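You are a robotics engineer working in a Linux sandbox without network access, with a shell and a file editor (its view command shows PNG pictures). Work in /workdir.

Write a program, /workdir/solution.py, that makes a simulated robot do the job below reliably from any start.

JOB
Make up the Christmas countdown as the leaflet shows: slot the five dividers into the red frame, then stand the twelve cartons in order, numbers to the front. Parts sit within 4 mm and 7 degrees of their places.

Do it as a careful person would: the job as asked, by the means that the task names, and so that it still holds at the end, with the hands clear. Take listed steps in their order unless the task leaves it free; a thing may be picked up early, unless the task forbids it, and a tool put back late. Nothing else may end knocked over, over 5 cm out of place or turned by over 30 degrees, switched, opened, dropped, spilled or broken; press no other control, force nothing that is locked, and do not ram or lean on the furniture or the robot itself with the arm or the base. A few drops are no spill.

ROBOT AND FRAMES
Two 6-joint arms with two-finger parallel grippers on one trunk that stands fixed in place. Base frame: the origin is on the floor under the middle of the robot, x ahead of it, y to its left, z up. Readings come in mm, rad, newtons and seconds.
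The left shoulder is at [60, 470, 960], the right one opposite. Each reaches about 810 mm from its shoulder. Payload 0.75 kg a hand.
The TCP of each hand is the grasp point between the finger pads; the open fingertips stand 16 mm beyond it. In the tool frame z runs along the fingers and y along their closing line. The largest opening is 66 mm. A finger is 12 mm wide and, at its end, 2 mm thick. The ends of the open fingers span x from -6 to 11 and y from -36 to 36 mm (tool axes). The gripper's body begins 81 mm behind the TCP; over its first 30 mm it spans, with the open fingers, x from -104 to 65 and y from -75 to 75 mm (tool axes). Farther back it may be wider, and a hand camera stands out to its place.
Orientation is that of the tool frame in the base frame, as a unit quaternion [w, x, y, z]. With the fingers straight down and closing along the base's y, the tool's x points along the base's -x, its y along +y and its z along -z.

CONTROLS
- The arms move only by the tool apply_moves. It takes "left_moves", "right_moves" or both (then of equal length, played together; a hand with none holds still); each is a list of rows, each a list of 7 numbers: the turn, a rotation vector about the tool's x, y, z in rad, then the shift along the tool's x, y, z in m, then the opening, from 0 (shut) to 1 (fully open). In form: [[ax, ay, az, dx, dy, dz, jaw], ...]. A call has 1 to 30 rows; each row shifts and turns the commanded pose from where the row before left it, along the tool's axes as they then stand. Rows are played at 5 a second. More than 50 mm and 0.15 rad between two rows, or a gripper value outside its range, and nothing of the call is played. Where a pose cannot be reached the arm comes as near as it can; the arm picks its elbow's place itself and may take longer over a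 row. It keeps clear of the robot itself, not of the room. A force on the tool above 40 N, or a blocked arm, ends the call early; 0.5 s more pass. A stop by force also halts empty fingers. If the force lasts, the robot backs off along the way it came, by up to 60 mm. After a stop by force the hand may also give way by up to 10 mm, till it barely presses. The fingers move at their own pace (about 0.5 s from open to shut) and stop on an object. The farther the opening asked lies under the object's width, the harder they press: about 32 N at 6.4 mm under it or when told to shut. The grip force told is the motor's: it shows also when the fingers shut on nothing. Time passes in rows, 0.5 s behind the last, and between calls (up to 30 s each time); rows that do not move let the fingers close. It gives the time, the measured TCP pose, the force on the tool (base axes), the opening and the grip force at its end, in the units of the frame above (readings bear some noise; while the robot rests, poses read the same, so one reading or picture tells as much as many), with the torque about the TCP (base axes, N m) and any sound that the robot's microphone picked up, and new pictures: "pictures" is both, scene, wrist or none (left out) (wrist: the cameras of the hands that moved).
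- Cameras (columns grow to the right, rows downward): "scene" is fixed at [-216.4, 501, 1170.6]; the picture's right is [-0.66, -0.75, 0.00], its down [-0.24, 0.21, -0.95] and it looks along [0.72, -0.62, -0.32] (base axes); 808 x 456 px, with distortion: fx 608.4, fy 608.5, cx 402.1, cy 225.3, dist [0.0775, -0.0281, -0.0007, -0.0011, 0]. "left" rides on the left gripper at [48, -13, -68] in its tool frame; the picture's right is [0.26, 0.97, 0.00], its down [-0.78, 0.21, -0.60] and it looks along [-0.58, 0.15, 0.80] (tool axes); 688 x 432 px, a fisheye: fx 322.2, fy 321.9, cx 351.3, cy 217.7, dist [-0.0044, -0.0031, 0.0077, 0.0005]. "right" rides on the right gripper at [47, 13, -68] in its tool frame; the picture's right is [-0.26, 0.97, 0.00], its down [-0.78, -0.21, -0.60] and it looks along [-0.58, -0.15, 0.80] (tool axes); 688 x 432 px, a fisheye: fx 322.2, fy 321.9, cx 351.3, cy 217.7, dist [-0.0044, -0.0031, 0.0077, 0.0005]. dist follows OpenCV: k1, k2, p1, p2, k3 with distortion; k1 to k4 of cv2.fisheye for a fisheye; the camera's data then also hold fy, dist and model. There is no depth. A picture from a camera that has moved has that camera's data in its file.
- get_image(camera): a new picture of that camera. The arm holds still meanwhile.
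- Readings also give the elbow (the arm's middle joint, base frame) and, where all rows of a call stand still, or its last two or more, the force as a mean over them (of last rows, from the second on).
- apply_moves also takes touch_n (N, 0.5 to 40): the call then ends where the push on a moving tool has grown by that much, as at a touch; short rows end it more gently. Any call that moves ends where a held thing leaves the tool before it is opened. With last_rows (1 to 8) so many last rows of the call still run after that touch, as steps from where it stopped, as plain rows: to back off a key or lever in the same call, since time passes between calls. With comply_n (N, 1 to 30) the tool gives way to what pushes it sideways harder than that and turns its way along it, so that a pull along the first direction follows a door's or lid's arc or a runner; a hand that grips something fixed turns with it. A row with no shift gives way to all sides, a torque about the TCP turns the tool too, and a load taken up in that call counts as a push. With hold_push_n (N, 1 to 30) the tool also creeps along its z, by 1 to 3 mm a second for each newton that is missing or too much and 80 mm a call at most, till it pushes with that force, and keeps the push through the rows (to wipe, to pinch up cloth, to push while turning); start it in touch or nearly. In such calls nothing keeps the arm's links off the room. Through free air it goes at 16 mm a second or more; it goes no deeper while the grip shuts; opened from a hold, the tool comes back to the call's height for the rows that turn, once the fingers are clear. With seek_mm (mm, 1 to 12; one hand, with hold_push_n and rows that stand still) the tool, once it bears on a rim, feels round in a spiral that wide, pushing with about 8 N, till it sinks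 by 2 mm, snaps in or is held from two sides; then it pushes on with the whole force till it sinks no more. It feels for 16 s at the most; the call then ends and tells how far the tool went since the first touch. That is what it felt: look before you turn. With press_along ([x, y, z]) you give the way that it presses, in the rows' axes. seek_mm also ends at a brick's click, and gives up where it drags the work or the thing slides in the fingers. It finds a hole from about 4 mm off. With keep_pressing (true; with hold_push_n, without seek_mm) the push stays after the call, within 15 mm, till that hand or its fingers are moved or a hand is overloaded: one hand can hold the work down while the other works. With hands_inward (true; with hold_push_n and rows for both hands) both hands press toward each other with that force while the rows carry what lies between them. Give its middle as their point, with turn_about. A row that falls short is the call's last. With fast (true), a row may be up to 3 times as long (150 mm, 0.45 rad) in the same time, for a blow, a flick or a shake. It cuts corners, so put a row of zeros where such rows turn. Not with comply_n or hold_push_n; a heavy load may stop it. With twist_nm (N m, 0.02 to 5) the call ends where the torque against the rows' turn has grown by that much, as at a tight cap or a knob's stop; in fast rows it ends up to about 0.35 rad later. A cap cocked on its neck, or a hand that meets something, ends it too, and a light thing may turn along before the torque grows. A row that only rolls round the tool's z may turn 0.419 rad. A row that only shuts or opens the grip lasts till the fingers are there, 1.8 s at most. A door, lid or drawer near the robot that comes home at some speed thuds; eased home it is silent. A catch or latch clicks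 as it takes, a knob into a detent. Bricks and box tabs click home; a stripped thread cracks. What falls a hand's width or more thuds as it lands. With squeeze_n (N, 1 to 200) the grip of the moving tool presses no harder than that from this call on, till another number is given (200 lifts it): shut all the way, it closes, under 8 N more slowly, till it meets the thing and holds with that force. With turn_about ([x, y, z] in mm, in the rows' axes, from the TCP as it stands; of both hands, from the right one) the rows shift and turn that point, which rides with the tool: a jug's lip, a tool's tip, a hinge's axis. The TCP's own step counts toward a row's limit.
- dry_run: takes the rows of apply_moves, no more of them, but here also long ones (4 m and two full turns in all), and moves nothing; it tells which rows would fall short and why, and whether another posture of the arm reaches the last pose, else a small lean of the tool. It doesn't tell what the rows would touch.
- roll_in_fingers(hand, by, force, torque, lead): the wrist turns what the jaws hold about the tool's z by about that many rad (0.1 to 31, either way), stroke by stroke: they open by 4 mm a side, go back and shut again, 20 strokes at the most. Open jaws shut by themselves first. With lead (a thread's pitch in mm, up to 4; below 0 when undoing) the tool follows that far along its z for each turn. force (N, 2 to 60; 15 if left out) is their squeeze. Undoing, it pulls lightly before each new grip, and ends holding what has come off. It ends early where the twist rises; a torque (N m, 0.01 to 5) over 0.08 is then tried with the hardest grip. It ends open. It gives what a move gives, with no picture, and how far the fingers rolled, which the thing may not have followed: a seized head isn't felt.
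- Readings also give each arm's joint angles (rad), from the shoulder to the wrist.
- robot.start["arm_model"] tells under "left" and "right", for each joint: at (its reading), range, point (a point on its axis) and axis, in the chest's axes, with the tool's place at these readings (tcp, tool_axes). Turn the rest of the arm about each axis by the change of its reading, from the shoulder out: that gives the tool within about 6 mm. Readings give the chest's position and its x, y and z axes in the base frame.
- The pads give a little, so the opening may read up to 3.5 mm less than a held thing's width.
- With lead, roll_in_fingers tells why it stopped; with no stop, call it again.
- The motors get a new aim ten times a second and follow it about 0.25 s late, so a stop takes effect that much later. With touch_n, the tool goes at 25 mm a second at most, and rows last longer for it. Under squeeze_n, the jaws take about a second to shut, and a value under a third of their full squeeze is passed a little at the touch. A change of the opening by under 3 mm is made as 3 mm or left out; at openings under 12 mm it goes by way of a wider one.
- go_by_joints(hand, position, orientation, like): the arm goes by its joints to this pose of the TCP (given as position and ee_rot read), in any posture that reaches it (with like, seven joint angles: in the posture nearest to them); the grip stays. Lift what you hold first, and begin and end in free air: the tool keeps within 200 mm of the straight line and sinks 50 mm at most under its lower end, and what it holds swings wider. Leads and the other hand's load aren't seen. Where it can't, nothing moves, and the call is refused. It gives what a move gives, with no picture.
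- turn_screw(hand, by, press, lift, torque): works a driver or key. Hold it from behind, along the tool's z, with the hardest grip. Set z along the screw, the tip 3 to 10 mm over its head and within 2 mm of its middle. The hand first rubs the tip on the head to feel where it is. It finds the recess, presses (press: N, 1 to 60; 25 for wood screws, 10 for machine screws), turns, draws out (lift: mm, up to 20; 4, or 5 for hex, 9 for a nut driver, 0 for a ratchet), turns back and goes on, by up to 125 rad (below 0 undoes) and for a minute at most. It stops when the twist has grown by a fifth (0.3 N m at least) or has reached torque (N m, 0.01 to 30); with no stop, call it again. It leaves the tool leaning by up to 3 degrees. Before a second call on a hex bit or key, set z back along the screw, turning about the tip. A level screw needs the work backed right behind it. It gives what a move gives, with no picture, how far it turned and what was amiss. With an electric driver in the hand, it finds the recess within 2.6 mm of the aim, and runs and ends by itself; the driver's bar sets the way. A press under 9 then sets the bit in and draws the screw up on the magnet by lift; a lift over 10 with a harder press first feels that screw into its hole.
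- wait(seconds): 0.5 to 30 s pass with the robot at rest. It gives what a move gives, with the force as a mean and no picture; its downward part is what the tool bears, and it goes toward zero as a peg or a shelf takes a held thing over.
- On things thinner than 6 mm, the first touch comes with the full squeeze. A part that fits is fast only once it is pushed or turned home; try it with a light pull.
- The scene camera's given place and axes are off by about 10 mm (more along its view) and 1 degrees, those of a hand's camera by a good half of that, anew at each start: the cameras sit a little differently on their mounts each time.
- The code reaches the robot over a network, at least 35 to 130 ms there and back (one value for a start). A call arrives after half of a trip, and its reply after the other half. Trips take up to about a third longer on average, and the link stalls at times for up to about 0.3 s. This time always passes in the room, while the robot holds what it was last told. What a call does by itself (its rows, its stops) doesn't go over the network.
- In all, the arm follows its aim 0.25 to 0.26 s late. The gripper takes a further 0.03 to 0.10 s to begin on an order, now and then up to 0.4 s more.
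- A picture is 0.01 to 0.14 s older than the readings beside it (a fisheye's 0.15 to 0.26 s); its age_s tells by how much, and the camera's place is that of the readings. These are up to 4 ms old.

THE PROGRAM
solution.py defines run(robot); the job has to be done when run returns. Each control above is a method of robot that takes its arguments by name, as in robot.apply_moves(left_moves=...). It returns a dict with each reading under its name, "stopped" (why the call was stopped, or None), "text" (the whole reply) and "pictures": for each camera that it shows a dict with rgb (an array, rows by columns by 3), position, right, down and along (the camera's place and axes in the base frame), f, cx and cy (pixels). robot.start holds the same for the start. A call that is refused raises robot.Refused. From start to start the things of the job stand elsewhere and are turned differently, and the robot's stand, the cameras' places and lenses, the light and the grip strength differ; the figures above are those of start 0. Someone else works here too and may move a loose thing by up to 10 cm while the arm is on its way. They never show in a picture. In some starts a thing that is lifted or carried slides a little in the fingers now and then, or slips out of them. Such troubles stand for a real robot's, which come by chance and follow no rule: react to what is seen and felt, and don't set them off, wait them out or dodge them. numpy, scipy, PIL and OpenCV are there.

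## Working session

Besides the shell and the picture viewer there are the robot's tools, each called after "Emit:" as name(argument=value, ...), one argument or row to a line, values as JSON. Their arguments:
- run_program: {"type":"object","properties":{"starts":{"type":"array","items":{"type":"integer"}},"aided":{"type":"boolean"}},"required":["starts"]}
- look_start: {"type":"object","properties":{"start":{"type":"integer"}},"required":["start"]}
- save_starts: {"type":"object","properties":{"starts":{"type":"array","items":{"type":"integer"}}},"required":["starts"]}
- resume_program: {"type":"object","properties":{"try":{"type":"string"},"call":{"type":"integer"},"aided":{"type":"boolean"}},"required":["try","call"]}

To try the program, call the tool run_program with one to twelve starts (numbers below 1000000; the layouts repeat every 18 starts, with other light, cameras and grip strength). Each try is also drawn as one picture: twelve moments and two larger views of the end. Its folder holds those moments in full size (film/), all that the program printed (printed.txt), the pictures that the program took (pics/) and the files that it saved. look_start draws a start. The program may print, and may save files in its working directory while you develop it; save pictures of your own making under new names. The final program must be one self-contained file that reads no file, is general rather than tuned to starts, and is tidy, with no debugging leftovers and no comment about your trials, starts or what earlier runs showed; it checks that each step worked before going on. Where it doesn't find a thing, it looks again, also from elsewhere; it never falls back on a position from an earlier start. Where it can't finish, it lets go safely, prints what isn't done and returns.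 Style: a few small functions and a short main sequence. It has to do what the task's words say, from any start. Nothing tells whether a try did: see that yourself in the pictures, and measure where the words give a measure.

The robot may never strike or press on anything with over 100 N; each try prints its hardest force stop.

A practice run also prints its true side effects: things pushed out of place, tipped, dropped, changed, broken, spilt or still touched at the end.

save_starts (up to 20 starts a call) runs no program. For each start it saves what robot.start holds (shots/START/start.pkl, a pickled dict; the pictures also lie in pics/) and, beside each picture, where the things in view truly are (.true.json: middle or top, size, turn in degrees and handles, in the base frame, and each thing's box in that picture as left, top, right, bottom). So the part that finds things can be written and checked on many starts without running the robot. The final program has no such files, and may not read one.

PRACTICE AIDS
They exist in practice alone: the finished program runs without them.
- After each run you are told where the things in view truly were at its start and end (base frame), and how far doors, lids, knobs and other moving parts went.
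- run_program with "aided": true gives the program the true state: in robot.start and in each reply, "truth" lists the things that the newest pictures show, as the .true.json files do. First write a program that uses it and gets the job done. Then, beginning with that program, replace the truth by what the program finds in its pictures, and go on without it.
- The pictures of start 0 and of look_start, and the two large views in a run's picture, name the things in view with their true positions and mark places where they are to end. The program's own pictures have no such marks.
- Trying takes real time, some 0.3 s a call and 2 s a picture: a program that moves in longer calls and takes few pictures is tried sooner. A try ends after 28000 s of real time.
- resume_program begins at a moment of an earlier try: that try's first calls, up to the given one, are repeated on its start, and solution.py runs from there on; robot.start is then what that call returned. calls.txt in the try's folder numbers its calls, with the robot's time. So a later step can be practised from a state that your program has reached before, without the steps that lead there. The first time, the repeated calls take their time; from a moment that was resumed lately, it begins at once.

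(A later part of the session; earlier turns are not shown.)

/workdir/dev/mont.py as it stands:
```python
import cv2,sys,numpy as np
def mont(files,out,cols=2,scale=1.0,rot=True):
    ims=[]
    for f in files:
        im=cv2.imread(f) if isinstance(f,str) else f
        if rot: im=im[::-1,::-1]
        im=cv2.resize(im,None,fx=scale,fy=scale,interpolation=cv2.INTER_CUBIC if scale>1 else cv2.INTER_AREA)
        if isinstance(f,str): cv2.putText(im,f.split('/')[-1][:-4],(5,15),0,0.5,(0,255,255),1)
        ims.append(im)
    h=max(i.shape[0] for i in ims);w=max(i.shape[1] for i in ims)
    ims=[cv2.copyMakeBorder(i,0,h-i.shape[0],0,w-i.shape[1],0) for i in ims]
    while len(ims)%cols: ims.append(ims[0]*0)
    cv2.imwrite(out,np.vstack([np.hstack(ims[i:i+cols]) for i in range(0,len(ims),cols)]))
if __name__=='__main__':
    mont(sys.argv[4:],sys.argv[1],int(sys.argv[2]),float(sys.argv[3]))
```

```bash
cd /workdir; sed -n 420,830p dev/main.py
```

```text
        total = total + weight * (way ** 2).sum(2) / ((abs(way) ** 2).sum(2) + .3)
        weights = weights + weight
    edges = (total / weights).astype(np.complex64)
    return cv2.GaussianBlur(edges.real, (0, 0), .7) + 1j * cv2.GaussianBlur(edges.imag, (0, 0), .7)


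def likely_places(edges_at, shape, frame):
    """The poses beside the frame at which a shape's level edges find the most support, the best first."""
    level = np.flatnonzero(abs(shape.ways[:, 2]) < .01)
    level = level[::len(level) // 60]
    yaws = np.arange(-90, 90, 2 if shape is not CARTON else 10)
    best, best_yaw = np.full(GROUND.shape[:2], -1.), np.zeros(GROUND.shape[:2])
    for yaw in yaws:
        turn, support = standing(0, 0, 0, yaw), 0
        for (x, y, z), way in zip(carry(turn, shape.points[level]), carry(turn, shape.ways[level])):
            agreement = (edges_at(round(z)) * complex(way[0], -way[1]) ** 2).real
            support = support + np.roll(agreement, (-round(x / CELL), -round(y / CELL)), (0, 1))
        best_yaw[support > best] = yaw
        best = np.maximum(best, support)
    best[(abs(carry(inv(frame), GROUND)[..., :2]) < (75, 96)).all(2)] = -1
    while True:
        top = np.unravel_index(best.argmax(), best.shape)
        place = standing(*GROUND[top], best_yaw[top])
        yield place
        best[(abs(carry(inv(place), GROUND)[..., :2]) < (24, 6 + shape.points[:, 1].max())).all(2)] = -1


def paint(view, place, blocks):
    """The colour of a carton's roof as a logarithm of its share of the white disc's, or None."""
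    side = np.sign(inv(place)[0, 3] + 1e-9)
    turns = np.linspace(0, 2 * np.pi, 20, endpoint=False)
    disc = on_roof(side, 11 + 8.7 * np.cos(turns), 8.7 * np.sin(turns))
    roof = on_roof(side, np.repeat([4, 8, 12, 16, 19], 2), np.tile([-14.5, 14.5], 5))
    samples = []
    for points in carry(place, disc), carry(place, roof):
        pixels = view.pixels(points)
        seen = view.inside(pixels) & ~hidden(points, blocks)
        if seen.mean() < .4:
            return None
        samples.append(view.colours(pixels[None, seen])[0].clip(1))
    return np.log(np.median(samples[1], axis=0) / np.percentile(samples[0], 70, axis=0))


# The leaflet's cartons 1 to 12 and the colours of their roofs, as paint() gives them.
PAINTS = {"red": (-.3, -1.51, -1.33), "cream": (-.09, -.14, -.32), "green": (-1.28, -.65, -1.1),
          "pink": (-.13, -.55, -.37), "teal": (-1.53, -.58, -.55), "gold": (-.31, -.5, -1.21),
          "white": (-.06, -.06, -.05), "blue": (-1.48, -1.01, -.46), "orange": (-.14, -.72, -1.65),
          "purple": (-.84, -1.23, -.59), "brown": (-.54, -.92, -1.35), "grey": (-.55, -.52, -.43)}


# ---------------------------------------------------------------- the arms

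LINKS = [(2, (0, 0, 0)), (1, (0, 0, 0)), (1, (59.5, 0, 300)), (2, (0, 0, 300)), (1, (0, 0, 0)), (2, (0, 0, 0))]
UPPER_ARM, ELBOW_SET, FOREARM, HAND = np.hypot(59.5, 300), np.arctan2(59.5, 300), 300, 200
REACH, SHOULDER_END = 599, 1.19
JOINT_RANGE = np.array([(-2.5, -1.2, .3, -1.8, .3, -2.95), (2.5, 1.4, 2.9, 1.8, 2.15, 2.95)])
MOUNTS = {"left": pose((-.5438, -.4181, 1.2638), (47.5, -12.9, -68.4)),
          "right": pose((-.4478, -.5825, 1.7594), (47.8, 12.7, -67.1))}
FRICTION = np.array([1.5, 13, 7.3, 3.5, 3, 3.5]) / 1000
# An arm's errors: the base's pose, the joints' offsets and gains, the camera's mount and a local rest.
ERROR_SPREAD = np.r_[.01, .01, .1, 30, 30, 30, [.03] * 5, .05, .003, .02, .02, .02, .02, .003,
                     [.015] * 3, [6] * 3, [.002] * 3, [.6] * 3]


def forward(joints):
    """The tool's pose in the shoulder's axes."""
    place = np.eye(4)
    for angle, (axis, offset) in zip(joints, LINKS):
        place = place @ pose(np.eye(3)[axis] * angle, offset)
    return place @ pose(shift=(0, 0, HAND))


def backward(tool):
    """The joint angles, elbow up, that bring the tool as near as they can to a pose."""
    wrist = carry(tool, (0, 0, -HAND))
    bend = np.arccos(min(1, (wrist @ wrist - UPPER_ARM ** 2 - FOREARM ** 2) / (2 * UPPER_ARM * FOREARM)))
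    waist = np.arctan2(wrist[1], wrist[0])
    slant = np.arctan2(norm(wrist[:2]), wrist[2]) - np.arctan2(FOREARM * np.sin(bend), UPPER_ARM + FOREARM * np.cos(bend))
    rest = (pose((0, 0, waist)) @ pose((0, slant + bend, 0))).T @ tool
    return np.array([waist, slant - ELBOW_SET, bend + ELBOW_SET, np.arctan2(rest[1, 2], rest[0, 2]),
                     np.arccos(rest[2, 2]), np.arctan2(rest[2, 1], -rest[2, 0])])


def stretch(first, last, pace):
    """Joint angles that lead on to the last, starting and ending gently, at most so many millimetres apart."""
    for count in itertools.count(2):
        stops = first + np.outer(.5 - .5 * np.cos(np.linspace(0, np.pi, count)), last - first)
        rows = np.array([gap(*pair) for pair in itertools.pairwise(map(forward, stops))])
        if norm(rows[:, :3], axis=1).max() < .14 and norm(rows[:, 3:], axis=1).max() < pace:
            return list(stops[1:])


class Interrupted(Exception):
    """Something is not as it was believed to be."""


class Arm:
    """One arm: what its readings mean in the kit's axes, and moves that make up for its joints' friction."""

    def __init__(self, robot, side):
        self.robot, self.side, self.sign = robot, side, 1 if side == "left" else -1
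        self.shoulder = pose(shift=np.add(robot.start["chest position"], (60, 470 * self.sign, 0)))
        self.forget(self.shoulder)
        self.ways, self.bias, self.opening = np.zeros(6), np.zeros(6), 66
        self.home = self.seen_at = backward(pose(shift=(240, 0, 70)) @ DOWN)
        self.read(robot.start)
        self.command = self.aim = self.joints
        self.find_fingers([View(robot.start["pictures"][side], self)])

    def forget(self, base):
        """Drop what was learnt about the arm, and start from a rough pose of its shoulder."""
        self.base, self.errors, self.doubt = base, np.zeros(len(ERROR_SPREAD)), np.diag(ERROR_SPREAD ** 2)

    def placement(self):
        """The pose of the robot's base frame in the kit's axes, as this arm has learnt it."""
        return step(self.errors[:6]) @ self.base @ inv(self.shoulder)

    def order(self, control, **arguments):
        try:
            self.read(control(**arguments))
        except self.robot.Refused as refusal:
            raise Interrupted(refusal) from refusal
        return self.reply

    def restart(self, joints):
        """Go to these joints by an absolute order, so that the rows to come start from a known command."""
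        tool = self.shoulder @ forward(joints)
        self.order(self.robot.go_by_joints, hand=self.side, position=tool[:3, 3].tolist(),
                   orientation=np.roll(Rotation.from_matrix(tool[:3, :3]).as_quat(), 1).tolist(),
                   like=self.reply[self.side + "_joint angles"])
        self.command = self.aim = joints

    def read(self, reply):
        turn = Rotation.from_quat(np.roll(reply[self.side + "_ee_rot"], -1)).as_rotvec()
        self.joints = backward(inv(self.shoulder) @ pose(turn, reply[self.side + "_position"]))
        self.width, self.load, self.reply = reply[self.side + "_width"], reply[self.side + "_wrist_force"][2], reply

    def camera(self, joints=None, errors=None):
        """The hand camera's true pose at these joint readings."""
        joints = self.joints if joints is None else joints
        base, offsets, gains, mount, rest = (self.errors if errors is None else errors).reshape(5, 6)
        true = joints + offsets + gains * (joints - (0, .5, 1.4, 0, 1, 0))
        return step(base) @ self.base @ forward(true) @ MOUNTS[self.side] @ step(mount + rest)

    def tool(self, joints=None):
        return self.camera(joints) @ self.fingers

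    def reach(self, tool, pivot=None):
        """Joints for a true tool pose, tilted about the pivot as far as the arm's length demands."""
        pivot = tool[:3, 3] if pivot is None else pivot
        base, error = step(self.errors[:6]) @ self.base, np.eye(4)
        for _ in range(4):
            wrist = carry(tool @ inv(error), (0, 0, -HAND))
            out = wrist - base[:3, 3]
            under = max(0, np.arccos(out @ base[:3, 2] / norm(out)) - SHOULDER_END - ELBOW_SET)
            excess = norm(out) - min(REACH, (UPPER_ARM + FOREARM) * np.cos(under))
            if excess > 0:
                axis = np.cross(out / norm(out), wrist - pivot) * (1, 1, 0)
                tool = pose(axis / norm(axis) * min(.3, excess / norm(axis)), pivot) @ pose(shift=-pivot) @ tool
            joints = backward(inv(base) @ tool @ inv(error))
            error = inv(base @ forward(joints)) @ self.tool(joints)
        return joints

    def calibrate(self, view, frame, blocks):
        """Correct the arm's errors and the frame's pose by a view, doubting them more where the frame is missed."""
        keep = np.r_[np.ones(24), np.full(6, np.exp(-norm(self.joints - self.seen_at) / .25))]
        self.errors, self.seen_at = self.errors * keep, self.joints
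        self.doubt = self.doubt * np.outer(keep, keep) + np.diag((1 - keep ** 2) * ERROR_SPREAD ** 2)

        def frame_from(start):
            return lambda state: gap(start, inv(self.camera(errors=state[:-6])) @ frame.place @ step(state[-6:]))

        guess, state = inv(self.camera()) @ frame.place, np.r_[self.errors, np.zeros(6)]
        effect = slopes(frame_from(guess), state)
        best = Fit(0, guess, None)
        for widening in (1, 9):
            trial = widening * block_diag(self.doubt, frame.doubt)
            doubt = effect @ trial @ effect.T
            seen = fit(view, frame.shape, guess, doubt, blocks)
            note("frame", self.side, widening, round(seen.quality, 2), np.degrees(gap(inv(guess), inv(seen.place))[:3]), gap(inv(guess), inv(seen.place))[3:], "sd", np.sqrt(np.diag(doubt))[3:], np.sqrt(np.diag(seen.doubt))[3:], "at", gap(np.eye(4), frame.place)[2:5] * (57.3, 1, 1))  #dev
            if seen.quality > max(best.quality + .05, .42 if is_vague(doubt) or widening > 1 else .3):
                best, before = seen, trial
            if best.quality > .42:
                break
        if best.quality:
            doubt = effect @ before @ effect.T
            gain = before @ effect.T @ inv(doubt)
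            for _ in range(3):
                state = state - gain @ frame_from(best.place)(state)
            after = before - gain @ (doubt - best.doubt) @ gain.T
            self.errors, self.doubt = state[:-6], after[:-6, :-6]
            frame.place, frame.doubt = frame.place @ step(state[-6:]), after[-6:, -6:]
        view.camera, view.shows_frame = self.camera(), best.quality > 0
        view.misses_frame = not view.shows_frame and len(visible_edges(view, frame.shape, guess, blocks)[0]) > 200

    def find_fingers(self, views):
        """Learn the tool's pose in the camera's axes: that view's answer which suits all views best."""
        def settle(view):
            seen, qualities = fit(view, finger_edges(view.width), inv(MOUNTS[self.side]), spread(.4, .4, 5, 6), []), []
            for other in views:
                seen = fit(other, finger_edges(other.width), seen.place, seen.doubt + spread(.03, .03, .15, .15), [])
                qualities.append(seen.quality)
            return seen._replace(quality=np.mean(qualities))

        quality, self.fingers, _ = best_of(map(settle, views))
        note("fingers", self.side, len(views), round(quality, 2), np.degrees(gap(inv(MOUNTS[self.side]), self.fingers)[:3]), gap(inv(MOUNTS[self.side]), self.fingers)[3:])  #dev
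        return quality

    def led(self, joints):
        """The command that brings the joints to these angles against friction and gravity."""
        sag = np.array([0, .019 + .026 * (norm(forward(joints)[:2, 3]) / 500 - 1), .003, 0, .005, 0])
        return joints + self.ways * FRICTION - sag

    def play(self, commands, **options):
        """Play a list of joint commands as rows."""
        rows = [(gap(*pair) / (1, 1, 1, 1000, 1000, 1000)).tolist() + [self.opening / 66]
                for pair in itertools.pairwise(map(forward, [self.command, *commands]))]
        reply = self.order(self.robot.apply_moves, **{self.side + "_moves": rows}, **options)
        self.command = commands[-1]
        if reply["stopped"] or "out of reach" in reply["text"]:
            note("STOPPED", reply["stopped"], [line for line in reply["text"].splitlines() if ":" not in line[:22]])  #dev
            self.command = self.joints
            raise Interrupted(reply["stopped"] or "a pose was out of reach")
        return reply

    def move(self, path, pace=45):
        """Go through the joint stops of a path, at most so many millimetres a row."""
        start, commands = self.joints, [self.command]
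        for end in path:
            moving = abs(end - start) > 5e-4
            self.ways = np.where(moving, np.sign(end - start), self.ways)
            first, last = (np.where(moving, self.led(joints), commands[-1]) for joints in (start, end))
            start, commands = end, commands + stretch(commands[-1], first, 45) + stretch(first, last, pace)
        commands = commands[1:] + commands[-1:]
        for first in range(0, len(commands), 30):
            self.play(commands[first:first + 30])
        self.aim, self.bias = path[-1], np.zeros(6)

    def miss(self, pivot, joints=None):
        """By how much the last move missed its aim at a point: x, y and z, and the yaw in degrees."""
        error = self.tool(joints) @ inv(self.tool(self.aim))
        return np.r_[carry(error, pivot) - pivot, np.degrees(error[1, 0])]

    def ease(self, tool, pivot):
        """A short step on down to a tool pose. All joints but the sticky elbow make up for the last miss."""
        miss, effect = self.miss(pivot), slopes(functools.partial(self.miss, pivot), self.joints) * (1, 1, 0, 1, 1, 1)
        miss[2] -= np.clip(miss[2], -2, 1)
        miss *= abs(miss) > (.4, .4, 0, .4)
        self.bias -= .7 * effect.T @ solve(effect @ effect.T + np.diag([1e3, 1e3, 1e3, 100]), miss)
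        self.aim = self.reach(tool, pivot)
        commands = stretch(self.command, self.led(self.aim) + self.bias, 4)
        self.play(commands + commands[-1:])
        note("   ease", pivot[2].round(1), self.miss(pivot).round(1), "bias", (1000 * self.bias).round(), "fz", self.load, "elbow %.2f" % self.joints[2], level=2)  #dev
        return self.miss(pivot)

    def grip(self, opening):
        self.opening = opening
        self.play([self.command] * 3)

    def picture(self):
        return View(self.play([self.command], pictures="wrist")["pictures"][self.side], self)


# ---------------------------------------------------------------- the table and what stands on it

class Thing:
    """A body and its believed pose. A part also has its slot, which is a pose in the frame's axes."""

    def __init__(self, name, shape, place=None, slot=None, colour=None):
        self.name, self.shape, self.place, self.slot, self.colour = name, shape, place, slot, colour
        self.seated, self.released, self.doubt = False, False, np.zeros((6, 6))


class Relief:
    """A height map of what the hand must keep clear of."""
    CORNER = np.array([-500, -800])

    def __init__(self, things):
        self.heights = np.zeros((420, 800), np.float32)
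        lumps = [carry(thing.place, lump) for thing in things for lump in thing.shape.lumps]
        for lump in sorted(lumps, key=lambda corners: corners[:, 2].max()):
            outline = cv2.convexHull(np.rint((lump[:, :2] - self.CORNER) / CELL * 16).astype(np.int32)[:, ::-1])
            cv2.fillConvexPoly(self.heights, outline, lump[:, 2].max(), shift=4)
        for drop in (0, 4, 4, 4):
            self.heights = np.maximum(self.heights, cv2.dilate(self.heights, np.ones((3, 3))) - drop)

    def clearance(self, points):
        cells = np.rint((points[:, :2] - self.CORNER) / CELL).astype(int).clip(0, np.subtract(self.heights.shape, 1))
        return (points[:, 2] - self.heights[cells[:, 0], cells[:, 1]]).min()


def view_pose(aim, distance, yaw=0, lean=0):
    """A tool pose whose camera has a point of the table in clear view under the fingers."""
    return standing(*aim, yaw) @ pose((0, np.radians(-lean), 0)) @ DOWN @ pose(shift=(-15 + distance / 8, 0, -distance))


def pinch(shape, lean, along, depth=None):
    """The tool's pose, in a thing's axes, on its upper edge; the hand leans along that edge."""
    depth = 9 - 5 * abs(np.sin(lean)) if depth is None else depth
    tip = standing(0, along, shape.points[:, 2].max() - depth, -90)
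    return tip @ pose((0, -lean, 0)) @ DOWN @ pose(shift=-FINGERTIP)


PINCHES = {shape: [(np.radians(lean), along) for lean in (-30, -15, 0, 15, 25, 35, 42, 48, 54) for along in places]
           for shape, places in [(CARTON, (-9, 0, 9)), (LONG, (-21, 21)), (SHORT, (-8, 0, 8, 40))]}
WALL_PINCHES = [(np.radians(25), along) for along in (-21, 21)]
FRONT_WALL = standing(-63, 0)
# The heights of a part's foot at which it meets the frame's rim or a notch.
GATES = {CARTON: (RIM,), LONG: (RIM, 15.8), SHORT: (RIM, 15.8)}
# How far a divider and a carton may stray from where they are put: if they sit well, and if they catch.
PLAY = [(np.diag([.007, .026, .005, .6, .7, .7]) ** 2, np.diag([.07, .026, .009, .6, 1, 7]) ** 2),
        (spread(1.5, 2, 1, 1), spread(8, 5, 4, 10))]
# A way to hold a thing: its cost, the arm, the turn of the hand about the thing, and the pinch.
Hold = collections.namedtuple("Hold", "cost arm turn pinch")


# Views for the left arm: the point aimed at, the distance, the yaw and the lean.
FRAME_VIEWS = [((0, 0), 230, 0, 0), ((0, 0), 160, 0, 25), ((0, 0), 170, -90, 35), ((0, 20), 150, -90, 15),
               ((0, 0), 170, -45, 25), ((0, 20), 150, 90, -40), ((0, 0), 170, 45, -10)]
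SLANTED_VIEWS = [((0, 0), 170, -45, 25), ((0, 0), 240, -35, 10), ((0, 0), 190, 45, -10)]
MAT_VIEWS = [((-150, 50), 190, 0, 10), ((-150, 220), 190, 0, 0), ((0, 300), 210, 0, 0), ((30, 170), 210, 0, 10),
             ((10, 170), 200, -80, 15), ((10, 290), 200, -80, 5), ((-130, 160), 200, -80, 5), ((0, 0), 190, -45, 15)]


class Bench:
    """The two arms and what is known of the things in front of them."""

    def __init__(self, robot):
        self.arms = [Arm(robot, "left"), Arm(robot, "right")]
        self.frame = Thing("frame", FRAME, np.eye(4))
        self.fixed, self.busy, self.anchor = [self.frame], self.arms[0], np.eye(4)
        self.held = self.pinched = self.in_hand = self.errand = None
        self.troubled, self.surveys = False, 0
        self.parts = [Thing(f"long divider {k + 1}", LONG, slot=standing(21 - 42 * k, 0, FLOOR)) for k in range(2)]
        self.parts += [Thing(f"short divider {k + 1}", SHORT, slot=standing(0, 42 - 42 * k, FLOOR, 90)) for k in range(3)]
        self.parts += [Thing(f"carton {k + 1} ({name})", CARTON, None, standing(42 - k // 4 * 42, 63 - k % 4 * 42, FLOOR), colour)
                       for k, (name, colour) in enumerate(PAINTS.items())]

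    def others(self, *left_out):
        """The things whose places are known. Seated dividers count as a part of the frame."""
        parts = [part for part in self.parts if part.shape is CARTON or not part.seated]
        return [thing for thing in self.fixed + parts if thing.place is not None and thing not in left_out]

    def blocks(self, view, *left_out):
        """All that can hide something in a view."""
        return view.fingers + [block for thing in self.others(*left_out)
                               for block in thing.shape.blocks(inv(view.camera) @ thing.place, .3)]

    def outline(self, arm, joints, opening):
        """Points on the hand and on what it holds."""
        points = carry(arm.tool(joints), hand_shape(opening).points)
        if self.held:
            return np.vstack([points, carry(arm.camera(joints) @ self.in_hand, self.held.shape.points)])
        return points

    def route(self, arm, joints):
        """Stops that lead up, over everything and down to the joints. The other arm makes way first."""
        if self.busy is not arm:
            self.busy.move(self.route(self.busy, self.busy.home))
        self.busy, relief = arm, Relief(self.others(self.held))
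        for height in range(110, 300, 20):
            ends = [end if arm.tool(end)[2, 3] > height else arm.reach(raised(arm.tool(end), height - arm.tool(end)[2, 3]))
                    for end in (arm.joints, joints)]
            if min(relief.clearance(self.outline(arm, between, 66)) for between in np.linspace(*ends, 25)) > 12:
                break
        return [stop for last, stop in itertools.pairwise([arm.joints, *ends, joints]) if stop is not last]

    def look(self, arm, path=(), searching=False):
        """Follow a path, take a picture, and correct by it the arm, the frame and the held thing's pose."""
        if path:
            arm.move(path)
        view = arm.picture()
        if self.held:
            self.see_held(view, arm)
        arm.calibrate(view, self.frame, self.blocks(view, self.frame))
        for part in self.parts:
            if part.seated:
                part.place = self.frame.place @ part.slot
        if self.held:
            self.held.place = view.camera @ self.in_hand
        keep(view)  #dev
        if view.misses_frame and not searching:
            raise Interrupted("the frame is not where it was")
        return view

    def see_held(self, view, arm):
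        """Find how the held thing sits: nearly as it was pinched, unless it plainly slid or swivelled."""
        shape, blocks = self.held.shape, self.blocks(view, self.held)
        tip = carry(inv(self.pinched) @ arm.fingers, FINGERTIP)
        firm, slid = (fit(view, shape, self.pinched, about(tip, np.diag(doubt) ** 2), blocks)
                      for doubt in ([.01, .015, .015, .4, 2, .7], [.1, .03, .03, .5, 4, 4]))
        if max(firm.quality, slid.quality) < .3:
            slid = fit(view, shape, self.pinched, about(tip, np.diag([.3, .03, .03, .5, 8, 8]) ** 2), blocks)
        shift = norm(carry(slid.place, shape.points) - carry(firm.place, shape.points), axis=1).max()
        def show(f): g = gap(self.pinched, f.place); return "%.2f %s" % (f.quality, np.r_[np.degrees(g[:3]), g[3:] + np.cross(g[:3], tip)].round(1))  #dev
        note("in hand", show(firm), show(slid), "shift %.1f" % shift)  #dev
        if slid.quality > max(.25, firm.quality + .04) and shift > (1 if shape is CARTON else 5):
            self.in_hand = self.pinched = slid.place
            note("SLID")  #dev
        elif firm.quality > .2:
            self.in_hand = firm.place
        self.held.place = view.camera @ self.in_hand

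    def see(self, view, thing, doubt, guess=None):
        """Fit a thing near its believed pose, in the kit's axes."""
        guess = inv(view.camera) @ (thing.place if guess is None else guess)
        seen = fit(view, thing.shape, guess, doubt, self.blocks(view, thing))
        note("see", thing.name, round(seen.quality, 2), np.degrees(gap(guess, seen.place)[:3]), gap(guess, seen.place)[3:], level=3 if thing.name == "trial" else 1)  #dev
        return seen._replace(place=view.camera @ seen.place)

    def find_frame(self):
```

```bash
cd /workdir; sed -n 830,1260p dev/main.py
```

```text
    def find_frame(self):
        """Look over the table for the frame, and make its rough pose the origin."""
        for self.busy in self.arms:
            self.busy.restart(self.busy.home)
        for y, distance, arm in itertools.product((0, 150, -150), (260, 320), self.arms):
            self.busy, aim = arm, (480, y, arm.shoulder[2, 3] - 200)
            arm.forget(arm.shoulder)
            arm.move([arm.reach(view_pose(aim, distance), np.array(aim))])
            view = arm.picture()
            keep(view)  #dev
            rays, patch = red_patch(view)
            if patch.sum() > 130:
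                away = view.focal[0] * np.sqrt(FRAME_AREA / (48 * patch.sum()))
                arm.forget(raised(pose(shift=-carry(view.camera, away * rays[patch].mean(0))), RIM / 2) @ arm.shoulder)
                arm.calibrate(view, self.frame, view.fingers)
                if view.shows_frame:
                    return True
            arm.move([arm.home])
        return False

    def frame_distance(self):
        """How far ahead of the robot's middle the frame first stood."""
        return np.mean([inv(arm.placement())[0, 3] for arm in self.arms])

    def tour(self, arm, stops, about=np.eye(4)):
        """The views, mirrored for the right arm, that an arm can take about a place."""
        for (x, y), distance, yaw, lean in stops:
            aim = carry(about, (x, y * arm.sign, 20))
            joints = arm.reach(view_pose(aim, distance, yaw * arm.sign, lean), aim)
            if (abs(joints - JOINT_RANGE.mean(0)) < np.ptp(JOINT_RANGE, axis=0) / 2).all():
                yield self.look(arm, self.route(arm, joints), searching=True)
            else:  #dev
                note("skipped", x, y, distance, yaw, lean, joints)  #dev

    def slanted_view(self, arm):
        """A view of the frame that shows none of its walls and dividers edge on."""
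        for view in self.tour(arm, SLANTED_VIEWS, self.frame.place):
            if view.shows_frame:
                return view
        raise Interrupted("the frame is not seen")

    def calibrate(self, arm):
        """Learn an arm's errors and the place of its fingers from views of the frame."""
        if arm is not self.busy:
            arm.forget(self.busy.placement() @ arm.shoulder)
        views = []
        for view in self.tour(arm, FRAME_VIEWS):
            views.append(view)
            arm.opening = 50 if len(views) % 2 else 66
        return sum(view.shows_frame for view in views) > 3 and arm.find_fingers(views) > .52

    def add_furniture(self):
        """Keep the hands off the leaflet behind the frame and off the robot's own platform."""
        leaflet = Shape([box((150 + k * 20, 330), (-330, 330), (0, 55 * (k + 1))) for k in range(5)], spacing=100)
        platform = Shape([box((-200, 125), (-1200, 300), (-200, -125))], spacing=1000)
        left = self.arms[0]
        self.fixed += [Thing("leaflet", leaflet, np.eye(4)), Thing("platform", platform, left.placement() @ left.shoulder)]

    def survey(self):
        """Look over the whole mat, each time from elsewhere, for the parts that are not yet seated."""
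        views, aside = [], standing(*RANDOM.uniform(-25, 25, 2) * (self.surveys > 0))
        self.surveys += 1
        for arm in sorted(self.arms, key=lambda arm: arm is not self.busy):
            arm.opening = 66
            views += self.tour(arm, MAT_VIEWS, aside)
        edges_at = functools.cache(functools.partial(level_edges, views))
        loose = [part for part in self.parts if not part.seated]
        for part in loose:
            part.place = None
        for shape in (CARTON, LONG, SHORT):
            wanted = [part for part in loose if part.shape is shape]
            if wanted:
                self.assign(wanted, self.find(wanted, views, edges_at))
        return all(part.place is not None for part in loose) or self.surveys > 2

    def find(self, wanted, views, edges_at):
        """The things of one shape that the views show in the wanted parts' slots or on the mat."""
        shape = wanted[0].shape
        found = [self.examine(Thing("trial", shape, self.frame.place @ part.slot), views) for part in wanted if part.released]
        found = [trial for trial in found if trial.quality > .3]
        places = itertools.islice(likely_places(edges_at, shape, self.frame.place), len(wanted) + 12)
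        trials = [self.examine(Thing("trial", shape, place), views) for place in places]
        for trial in sorted(trials, key=lambda trial: -trial.quality):
            if trial.quality > .3 and len(found) < len(wanted) and not self.overlaps(trial, found):
                found.append(trial)
        return found

    def examine(self, trial, views):
        """Fit a supposed thing in the views that show it best, and note how well it fits and its colour."""
        nearest = sorted(views, key=lambda view: -self.sight(view, trial))[:5]
        fits = [self.see(view, trial, spread(.3, 4, 2, .7)) for view in nearest[:3]]
        trial.place, trial.quality = best_of(fits).place, np.mean([seen.quality for seen in fits])
        if trial.shape is CARTON:
            colours = [paint(view, inv(view.camera) @ trial.place, self.blocks(view)) for view in nearest]
            colours = sorted((colour for colour in colours if colour is not None), key=sum)
            trial.colour = np.mean(colours[:2], axis=0) if colours else np.full(3, -.6)
        note("candidate", gap(np.eye(4), trial.place)[3:], round(np.degrees(gap(np.eye(4), trial.place)[2])), np.array([f.quality for f in fits]), trial.colour if trial.shape is CARTON else "")  #dev
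        return trial

    def sight(self, view, thing):
        """How large the unhidden edges of a thing appear in a view."""
        place = inv(view.camera) @ thing.place
        return len(visible_edges(view, thing.shape, place, view.fingers)[0]) / norm(place[:3, 3])

    def overlaps(self, thing, found):
        relief = Relief([other for other in self.others() + found if other.shape is not STAND])
        return relief.clearance(carry(thing.place, thing.shape.points * (.6, .8, 1))) < -12

    def assign(self, wanted, found):
        """Give each part the found thing that suits it: cartons by colour, dividers by nearness."""
        costs = np.array([[norm(thing.colour - part.colour) if part.colour else
                           norm(thing.place[:3, 3] - part.slot[:3, 3]) ** 2 for thing in found] for part in wanted])
        for row, column in zip(*linear_sum_assignment(costs.reshape(len(wanted), len(found)))):
            self.settle(wanted[row], found[column].place)
            note("assigned", wanted[row].name, robot_frame(self, wanted[row].place), round(costs[row, column], 2))  #dev

    def settle(self, part, place):
        """Note where a part stands, and whether that is its slot."""
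        off = gap(self.frame.place @ part.slot, place)
        part.place, part.seated = place, norm(off[3:]) < 3.5 and norm(off[:3]) < np.radians(5)
        if part.seated and part.shape is not CARTON:
            self.frame.shape = self.frame.shape.joined(part.shape, part.slot)

    def free_spots(self, thing):
        """Poses on the mat, in front of the frame, where there is room for a thing."""
        relief = Relief(self.others(thing))
        spots = itertools.starmap(standing, itertools.product((-110, -150, -190), (-110, -60, 60, 110)))
        return [spot for spot in spots if relief.clearance(carry(spot, thing.shape.points * (1.5, 1.5, 0))) >= 0]

    def holds(self, thing, place, twists=(0,), drop=0):
        """For each arm and pinch, the best way to hold a thing at a place, turned either way round."""
        relief = Relief(self.others(thing))

        def weigh(arm, grasp, turn):
            tool = raised(place, drop) @ standing(0, 0, 0, turn) @ pinch(thing.shape, *grasp)
            joints = arm.reach(tool, carry(tool, FINGERTIP))
            reached = arm.tool(joints)
            tilt = np.degrees(norm(gap(tool, reached)[:3]))
            room = min(relief.clearance(carry(reached, hand_shape(width).points)) for width in (3, 22))
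            spare = min(*(joints - JOINT_RANGE[0]), *(JOINT_RANGE[1] - joints))
            cost = tilt ** 2 + 2 * max(0, 7 - room) ** 2 + 2000 * max(0, .15 - spare) ** 2 + 8 * (grasp[0] - .3) ** 2
            cost += abs(grasp[1]) / 10 + (((turn + 90) % 180 - 90) / 6) ** 2 + 30 * max(0, 1 - joints[2]) ** 2
            return Hold(cost + 1000 * (room < 0 or spare < 0 or tilt > 16), arm, standing(0, 0, 0, turn), grasp)

        return [min((weigh(arm, grasp, half + twist) for half in (0, 180) for twist in twists), key=lambda hold: hold.cost)
                for arm in self.arms for grasp in PINCHES.get(thing.shape, WALL_PINCHES)]

    def plan(self, thing):
        """How to take a thing, how to set it down, and where: in its slot, or on the way there for a new grip."""
        def transfer(starts, ends):
            return min(((start.cost + end.cost, start, end) for start, end in zip(starts, ends)), key=lambda way: way[0])

        starts = self.holds(thing, thing.place, (0, 25, -25) if thing.shape is CARTON else (0,))
        ends = self.holds(thing, self.frame.place @ thing.slot, drop=8 if thing.shape is CARTON else 0)
        ways = [(*transfer(starts, ends), thing.slot)]
        if thing.shape is CARTON and ways[0][0] > min(end.cost for end in ends) + 30:
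            for spot in self.free_spots(thing):
                stops = self.holds(thing, spot)
                cost, start, end = transfer(starts, stops)
                ways.append((cost + transfer(stops, ends)[0] + 20, start, end, inv(self.frame.place) @ spot))
        cost, start, end, spot = min(ways, key=lambda way: way[0])
        note("plan", thing.name, start.arm.side, "lean %.0f along %d" % (np.degrees(start.pinch[0]), start.pinch[1]), "cost %.0f (%.0f + %.0f) direct %.0f" % (cost, start.cost, end.cost, ways[0][0]), "to", spot[:3, 3], "twist %.0f" % np.degrees(norm(gap(np.eye(4), start.turn)[:3])))  #dev
        if cost > 1000:
            raise Interrupted(f"no way is seen to move {thing.name}")
        return start, end, spot

    def confirm(self, view, thing):
        """Make sure that a thing is near its believed pose. A divider is seen edge on, and so less well."""
        seen = self.see(view, thing, spread(.5, 4, 3, 1))
        if seen.quality < .4 and thing.shape is CARTON:
            seen = best_of([seen, self.see(view, thing, spread(.5, 12, 10, 1))])
        if seen.quality < (.33 if thing.shape is CARTON else .2):
            raise Interrupted(f"{thing.name} is not where it was")
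        thing.place = seen.place

    def take(self, thing, arm, grasp):
        """Look at a thing from above and pinch it with the tool at a pose in the thing's axes."""
        def over(height):
            tool = raised(thing.place @ grasp, height)
            return tool, carry(tool, FINGERTIP)

        arm.opening = 66
        view = self.look(arm, self.route(arm, arm.reach(*over(90 - over(0)[1][2]))))
        if thing is not self.frame:
            self.confirm(view, thing)
        arm.opening = 22
        arm.move([arm.reach(*over(18))], pace=25)
        for height in (12, 6, 0, 0, 0):
            miss = arm.ease(*over(height))
            if not height and (abs(miss[:3]) < (1.5, 1.5, 2.5)).all():
                break
        arm.grip(0)
        if not .8 < arm.width < 2.9:
            raise Interrupted(f"the fingers missed {thing.name}")

    def let_go(self, arm):
        """Open the fingers, rise and look."""
        arm.grip(16)
        self.held, tool = None, arm.tool()
        arm.move([arm.reach(raised(tool, 14))], pace=10)
        arm.opening = 66
        return self.look(arm, [arm.reach(raised(tool, 95 - carry(tool, FINGERTIP)[2]))])

    def slide_frame(self, ahead, slack):
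        """Slide the frame over the mat by its front wall, to so far ahead of where it first stood."""
        self.anchor = standing(ahead, 0)
        self.take_bearings()
        for _ in range(3):
            hold = min(self.holds(self.frame, self.frame.place @ FRONT_WALL), key=lambda hold: hold.cost)
            if norm(gap(self.anchor, self.frame.place)[3:]) < slack or hold.cost > 1000:
                break
            note("plan slide", round(ahead), hold.arm.side, hold.pinch[1], round(hold.cost))  #dev
            arm = hold.arm
            self.take(self.frame, arm, FRONT_WALL @ hold.turn @ pinch(FRAME, *hold.pinch))
            tool = raised(self.anchor @ inv(self.frame.place) @ arm.tool(), 1.5)
            self.frame.doubt = self.frame.doubt + spread(0, 1, 2, 0)
            arm.move([arm.reach(tool)], pace=6)
            for _ in range(2):
                miss = arm.ease(tool, self.anchor[:3, 3])
            self.frame.place = self.anchor @ standing(*miss[:2], 0, miss[3])
            self.let_go(arm)
            self.slanted_view(arm)
            note("RESULT slide", miss, gap(np.eye(4), self.frame.place)[2:5] * (57.3, 1, 1))  #dev
        return True

    def pick(self, thing, hold):
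        """Pinch a thing and lift it clear."""
        arm = hold.arm
        self.take(thing, arm, hold.turn @ pinch(thing.shape, *hold.pinch))
        held = inv(thing.place @ hold.turn) @ arm.tool()
        _, along, height = carry(held, FINGERTIP)
        lean = np.arctan2(-held[1, 2], -held[2, 2])
        self.held = thing
        self.pinched = arm.fingers @ inv(pinch(thing.shape, lean, along, thing.shape.points[:, 2].max() - height))
        self.in_hand = self.pinched
        note("pinched", arm.width, "lean %.1f along %.1f height %.1f lateral %.1f" % (np.degrees(lean), along, height, _))  #dev
        arm.move([arm.reach(raised(arm.tool(), 14 if thing.place[2, 3] < FLOOR - 1 else RIM))], pace=10)

    def lower(self, arm, spot):
        """Bring the held thing down to a spot in the frame's axes. Gives whether it got there."""
        shape = self.held.shape
        gates = GATES[shape] if spot[2, 3] > 1 else ()

        def at(height):
            place = raised(self.frame.place @ spot, height - spot[2, 3])
            if height < inside:
                place[:2, 3] += (self.anchor @ spot - place)[:2, 3].clip(-2.5, 2.5)
            pivot = np.r_[place[:2, 3], max(height, (height + RIM) / 2) if gates else height]
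            return place @ inv(self.in_hand) @ arm.fingers, pivot

        def foot():
            return arm.camera()[2] @ self.in_hand[:, 3]

        def sink(height):
            for _ in range(12):
                if foot() < height + 1.5 or arm.load > free + 5:
                    break
                arm.ease(*at(max(height, foot() - 6)))
            return foot() < height + 5

        inside = gates[-1] - 8 if gates else -1
        self.look(arm, self.route(arm, arm.reach(*at(75))))
        dip = RIM - carry(arm.camera(arm.reach(*at(RIM))) @ self.in_hand, shape.points)[:, 2].min()
        top = dip + (RIM if gates else 0)
        arm.move([arm.reach(*at(top + 16))], pace=15)
        free = max(3, arm.load)
        arm.ease(*at(top + 11))
        self.look(arm)
        arm.ease(*at(top + 7))
        end = spot[2, 3] + dip + 1
        if shape is CARTON and gates:
            end = max(end + 2, RIM + dip - 45 / (dip + .1))
        for gate in gates:
            if not sink(gate + dip + 7):
                break
            for height in (4.5, 3.5, 3, 2.5):
                if abs(arm.ease(*at(gate + dip + height))[:2]).max() < .8:
                    break
            self.frame.doubt = self.frame.doubt + spread(0, .4, 1, 0)
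        down = sink(end)
        self.look(arm)
        note("down" if down else "BLOCKED", "dip %.1f end %.1f foot %.1f" % (dip, end, foot()), gap(self.frame.place @ spot, self.held.place)[3:], np.degrees(gap(self.frame.place @ spot, self.held.place)[:3]))  #dev
        return down

    def put(self, hold, spot):
        """Set the held thing down, trying a little to the sides where it catches, let go and see how it stands."""
        arm, thing = hold.arm, self.held
        for aside in ((0, 0), (0, 0), (0, 1.5), (0, -1.5), (1, 0), (-1, 0), (0, 3), (0, -3)):
            if self.lower(arm, spot @ standing(*aside) @ hold.turn):
                break
            arm.move([arm.reach(raised(arm.tool(), 20))], pace=10)
        else:
            raise Interrupted(f"{thing.name} does not go in")
        thing.place, thing.released = self.frame.place @ spot, True
        view = self.let_go(arm)
        if thing.shape is not CARTON:
            view = self.slanted_view(arm)
        near, far = (self.see(view, thing, doubt, self.frame.place @ spot) for doubt in PLAY[thing.shape is CARTON])
        seen = far if far.quality > near.quality + .06 else near
        if seen.quality < .23:
            raise Interrupted(f"{thing.name} is not seen where it was put")
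        self.settle(thing, seen.place)
        note("RESULT", thing.name, thing.seated, round(near.quality, 2), round(far.quality, 2), gap(self.frame.place @ spot, seen.place)[3:].round(1), np.degrees(gap(self.frame.place @ spot, seen.place)[:3]).round(1), "frame", (gap(np.eye(4), self.frame.place)[2:5] * (57.3, 1, 1)).round(1))  #dev

    def recover(self):
        """After trouble: lift the hand away, letting go if it holds no part."""
        arm, self.troubled = self.busy, True
        if not (self.held and .8 < arm.width < 4):
            self.held = None
            arm.grip(max(arm.opening, 16))
        arm.move([arm.reach(raised(arm.tool(), max(5, 130 - arm.tool()[2, 3])))], pace=15)
        arm.restart(arm.joints)

    def take_bearings(self):
        """After trouble: find the frame again and, with empty hands, all else."""
        if self.troubled:
            try:
                self.slanted_view(self.busy)
            except Interrupted:
                self.frame.doubt = self.frame.doubt + spread(0, 15, 40, 0)
                raise
            if not self.held:
                self.survey()
            self.troubled = False

    def install(self, part):
        """Bring a part into its slot, or to a spot on the way where it can be given a new grip."""
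        self.take_bearings()
        if part.place is None:
            raise Interrupted(f"{part.name} is not seen")
        if not part.seated:
            if not self.held:
                start, *self.errand = self.plan(part)
                self.pick(part, start)
            self.put(*self.errand)
        return part.seated

    def review(self):
        """Look over the filled frame once more, and see to any carton that is not in its place."""
        views = list(self.tour(self.busy, FRAME_VIEWS[:2] + SLANTED_VIEWS, self.frame.place))
        missed = [part for part in self.parts if part.shape is CARTON
                  and best_of(self.see(view, part, spread(1.5, 2, 1, 1)) for view in views).quality < .25]
        for part in missed:
            part.seated, self.troubled = False, True
        for part in missed:
            self.insist(self.install, part)
        return True

    def insist(self, job, *arguments):
        """Repeat a job till it tells that it is done, getting clear after any trouble."""
        for _ in range(7):
            try:
                if job(*arguments):
                    return
            except Interrupted as trouble:
                print("Starting over:", trouble)
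                note("TROUBLE", trouble)  #dev
                with contextlib.suppress(Interrupted):
                    self.recover()
        raise Interrupted(f"the step '{job.__name__}' does not succeed")

    def withdraw(self):
        """Set down what is still held, and bring the hand clear."""
        arm = self.busy
        if self.held:
            ways = [(hold.cost, spot @ hold.turn) for spot in self.free_spots(self.held) for hold in self.holds(self.held, spot)
                    if hold.arm is arm and hold.pinch == self.errand[0].pinch]
            _, spot = min(ways, key=lambda way: way[0], default=(0, standing(-160, 0)))
            self.lower(arm, inv(self.frame.place) @ spot)
            self.let_go(arm)
        arm.move(self.route(arm, arm.home))
        return True


def run(robot):
    bench = Bench(robot)
    dividers, far_cartons, near_cartons = bench.parts[:5], bench.parts[5:13], bench.parts[13:]
    try:
        bench.insist(bench.find_frame)
        for arm in sorted(bench.arms, key=lambda arm: arm is not bench.busy):
            bench.insist(bench.calibrate, arm)
        bench.add_furniture()
        bench.insist(bench.survey)
        bench.fixed += [Thing("stand", STAND, part.place) for part in dividers]
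        bench.insist(bench.slide_frame, -np.clip(bench.frame_distance() - 520, 0, 42), 7)
        for part in dividers + far_cartons:
            bench.insist(bench.install, part)
        bench.insist(bench.slide_frame, 0, 3)
        for part in near_cartons:
            bench.insist(bench.install, part)
        bench.insist(bench.review)
    except Interrupted as trouble:
        print(f"Giving up, as {trouble}. Not in place:", ", ".join(part.name for part in bench.parts if not part.seated))
    with contextlib.suppress(Interrupted):
        bench.insist(bench.withdraw)
```

```bash
cd /workdir/dev; cat sum.sh part.sh show.py; grep -n "TROUBLE" ../runs/021_start211/notes.txt | head; ls ../runs/021_start211 | head -20
```

```text
#!/bin/bash
# compact story of a run
grep -E "plan|BLOCKED|SLID|TROUBLE|STOPPED|RESULT|down" /workdir/runs/$1/notes.txt | sed -E 's/ +/ /g; s/\[ /[/g' | cut -c1-${2:-150}
#!/bin/bash
# lines of a run between two call numbers
awk -v a=$2 -v b=$3 '{n=substr($1,2)+0; if(n>=a&&n<=b)print}' /workdir/runs/$1/notes.txt | grep -v "candidate\|see trial" | sed -E 's/ +/ /g; s/\[ /[/g; s/bias \[[^]]*\] //; s/ sd .*at/ at/' | cut -c1-${4:-135}
import sys,pickle,glob,cv2,numpy as np
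from mont import mont
import functools
@functools.cache
def load(rundir): return pickle.load(open(rundir+'/log.pkl','rb'))
@functools.cache
def files(rundir):
    fs=sorted(glob.glob(f'{rundir}/pics/*.png'),key=lambda f:int(f.split('/')[-1].split('_')[0])); fs=[f for f in fs if not f.split('/')[-1].startswith('000_')]
    return dict(zip([i for i,(n,k,r) in enumerate(load(rundir)['log']) if i and r.get('pictures')],fs))
def folder(n):
    a=str(n).split('_'); return glob.glob(f'/workdir/runs/{int(a[0]):03d}_*'+('start'+a[1] if len(a)>1 else ''))[0]
def overlay(rundir,v,s=1.0,draw=True):
    f=files(rundir)[v['call']]
    im=cv2.resize(cv2.imread(f),None,fx=s,fy=s,interpolation=cv2.INTER_CUBIC)
    for px,met in (v.get('drawn',[]) if draw else []):
        for u,m in zip(px,met): cv2.circle(im,(int(round(((u[0]+.5)*s-.5)*8)),int(round(((u[1]+.5)*s-.5)*8))),5,(0,255,0) if m>.5 else (255,0,255),-1,cv2.LINE_AA,3)
    im=im[::-1,::-1].copy(); cv2.putText(im,str(v['call'])+' '+f.split('/')[-1][:-4],(5,15),0,.5,(0,255,255)); return im
if __name__=='__main__':
    run=folder(sys.argv[1])
    L=pickle.load(open(run+'/log.pkl','rb')); V={v['call']:v for v in L['views']}
    cols,s=int(sys.argv[2]),float(sys.argv[3]); raw='raw' in sys.argv
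    calls=[int(a) for a in sys.argv[4:] if a!='raw']
    mont([overlay(run,V.get(c,dict(call=c)),s,not raw) for c in calls],'/workdir/dev/a.png',cols,1,False)
528:[380 698] TROUBLE the frame is not where it was
539:[388 717] TROUBLE the frame is not seen
549:[396 738] TROUBLE the frame is not seen
559:[404 759] TROUBLE the frame is not seen
569:[412 779] TROUBLE the frame is not seen
579:[420 800] TROUBLE the frame is not seen
589:[428 820] TROUBLE the frame is not seen
593:[432 834] TROUBLE the frame is not where it was
597:[436 842] TROUBLE the frame is not where it was
601:[440 850] TROUBLE the frame is not where it was
calls.txt
film
film.png
log.pkl
notes.txt
pics
printed.txt
solution.py
```

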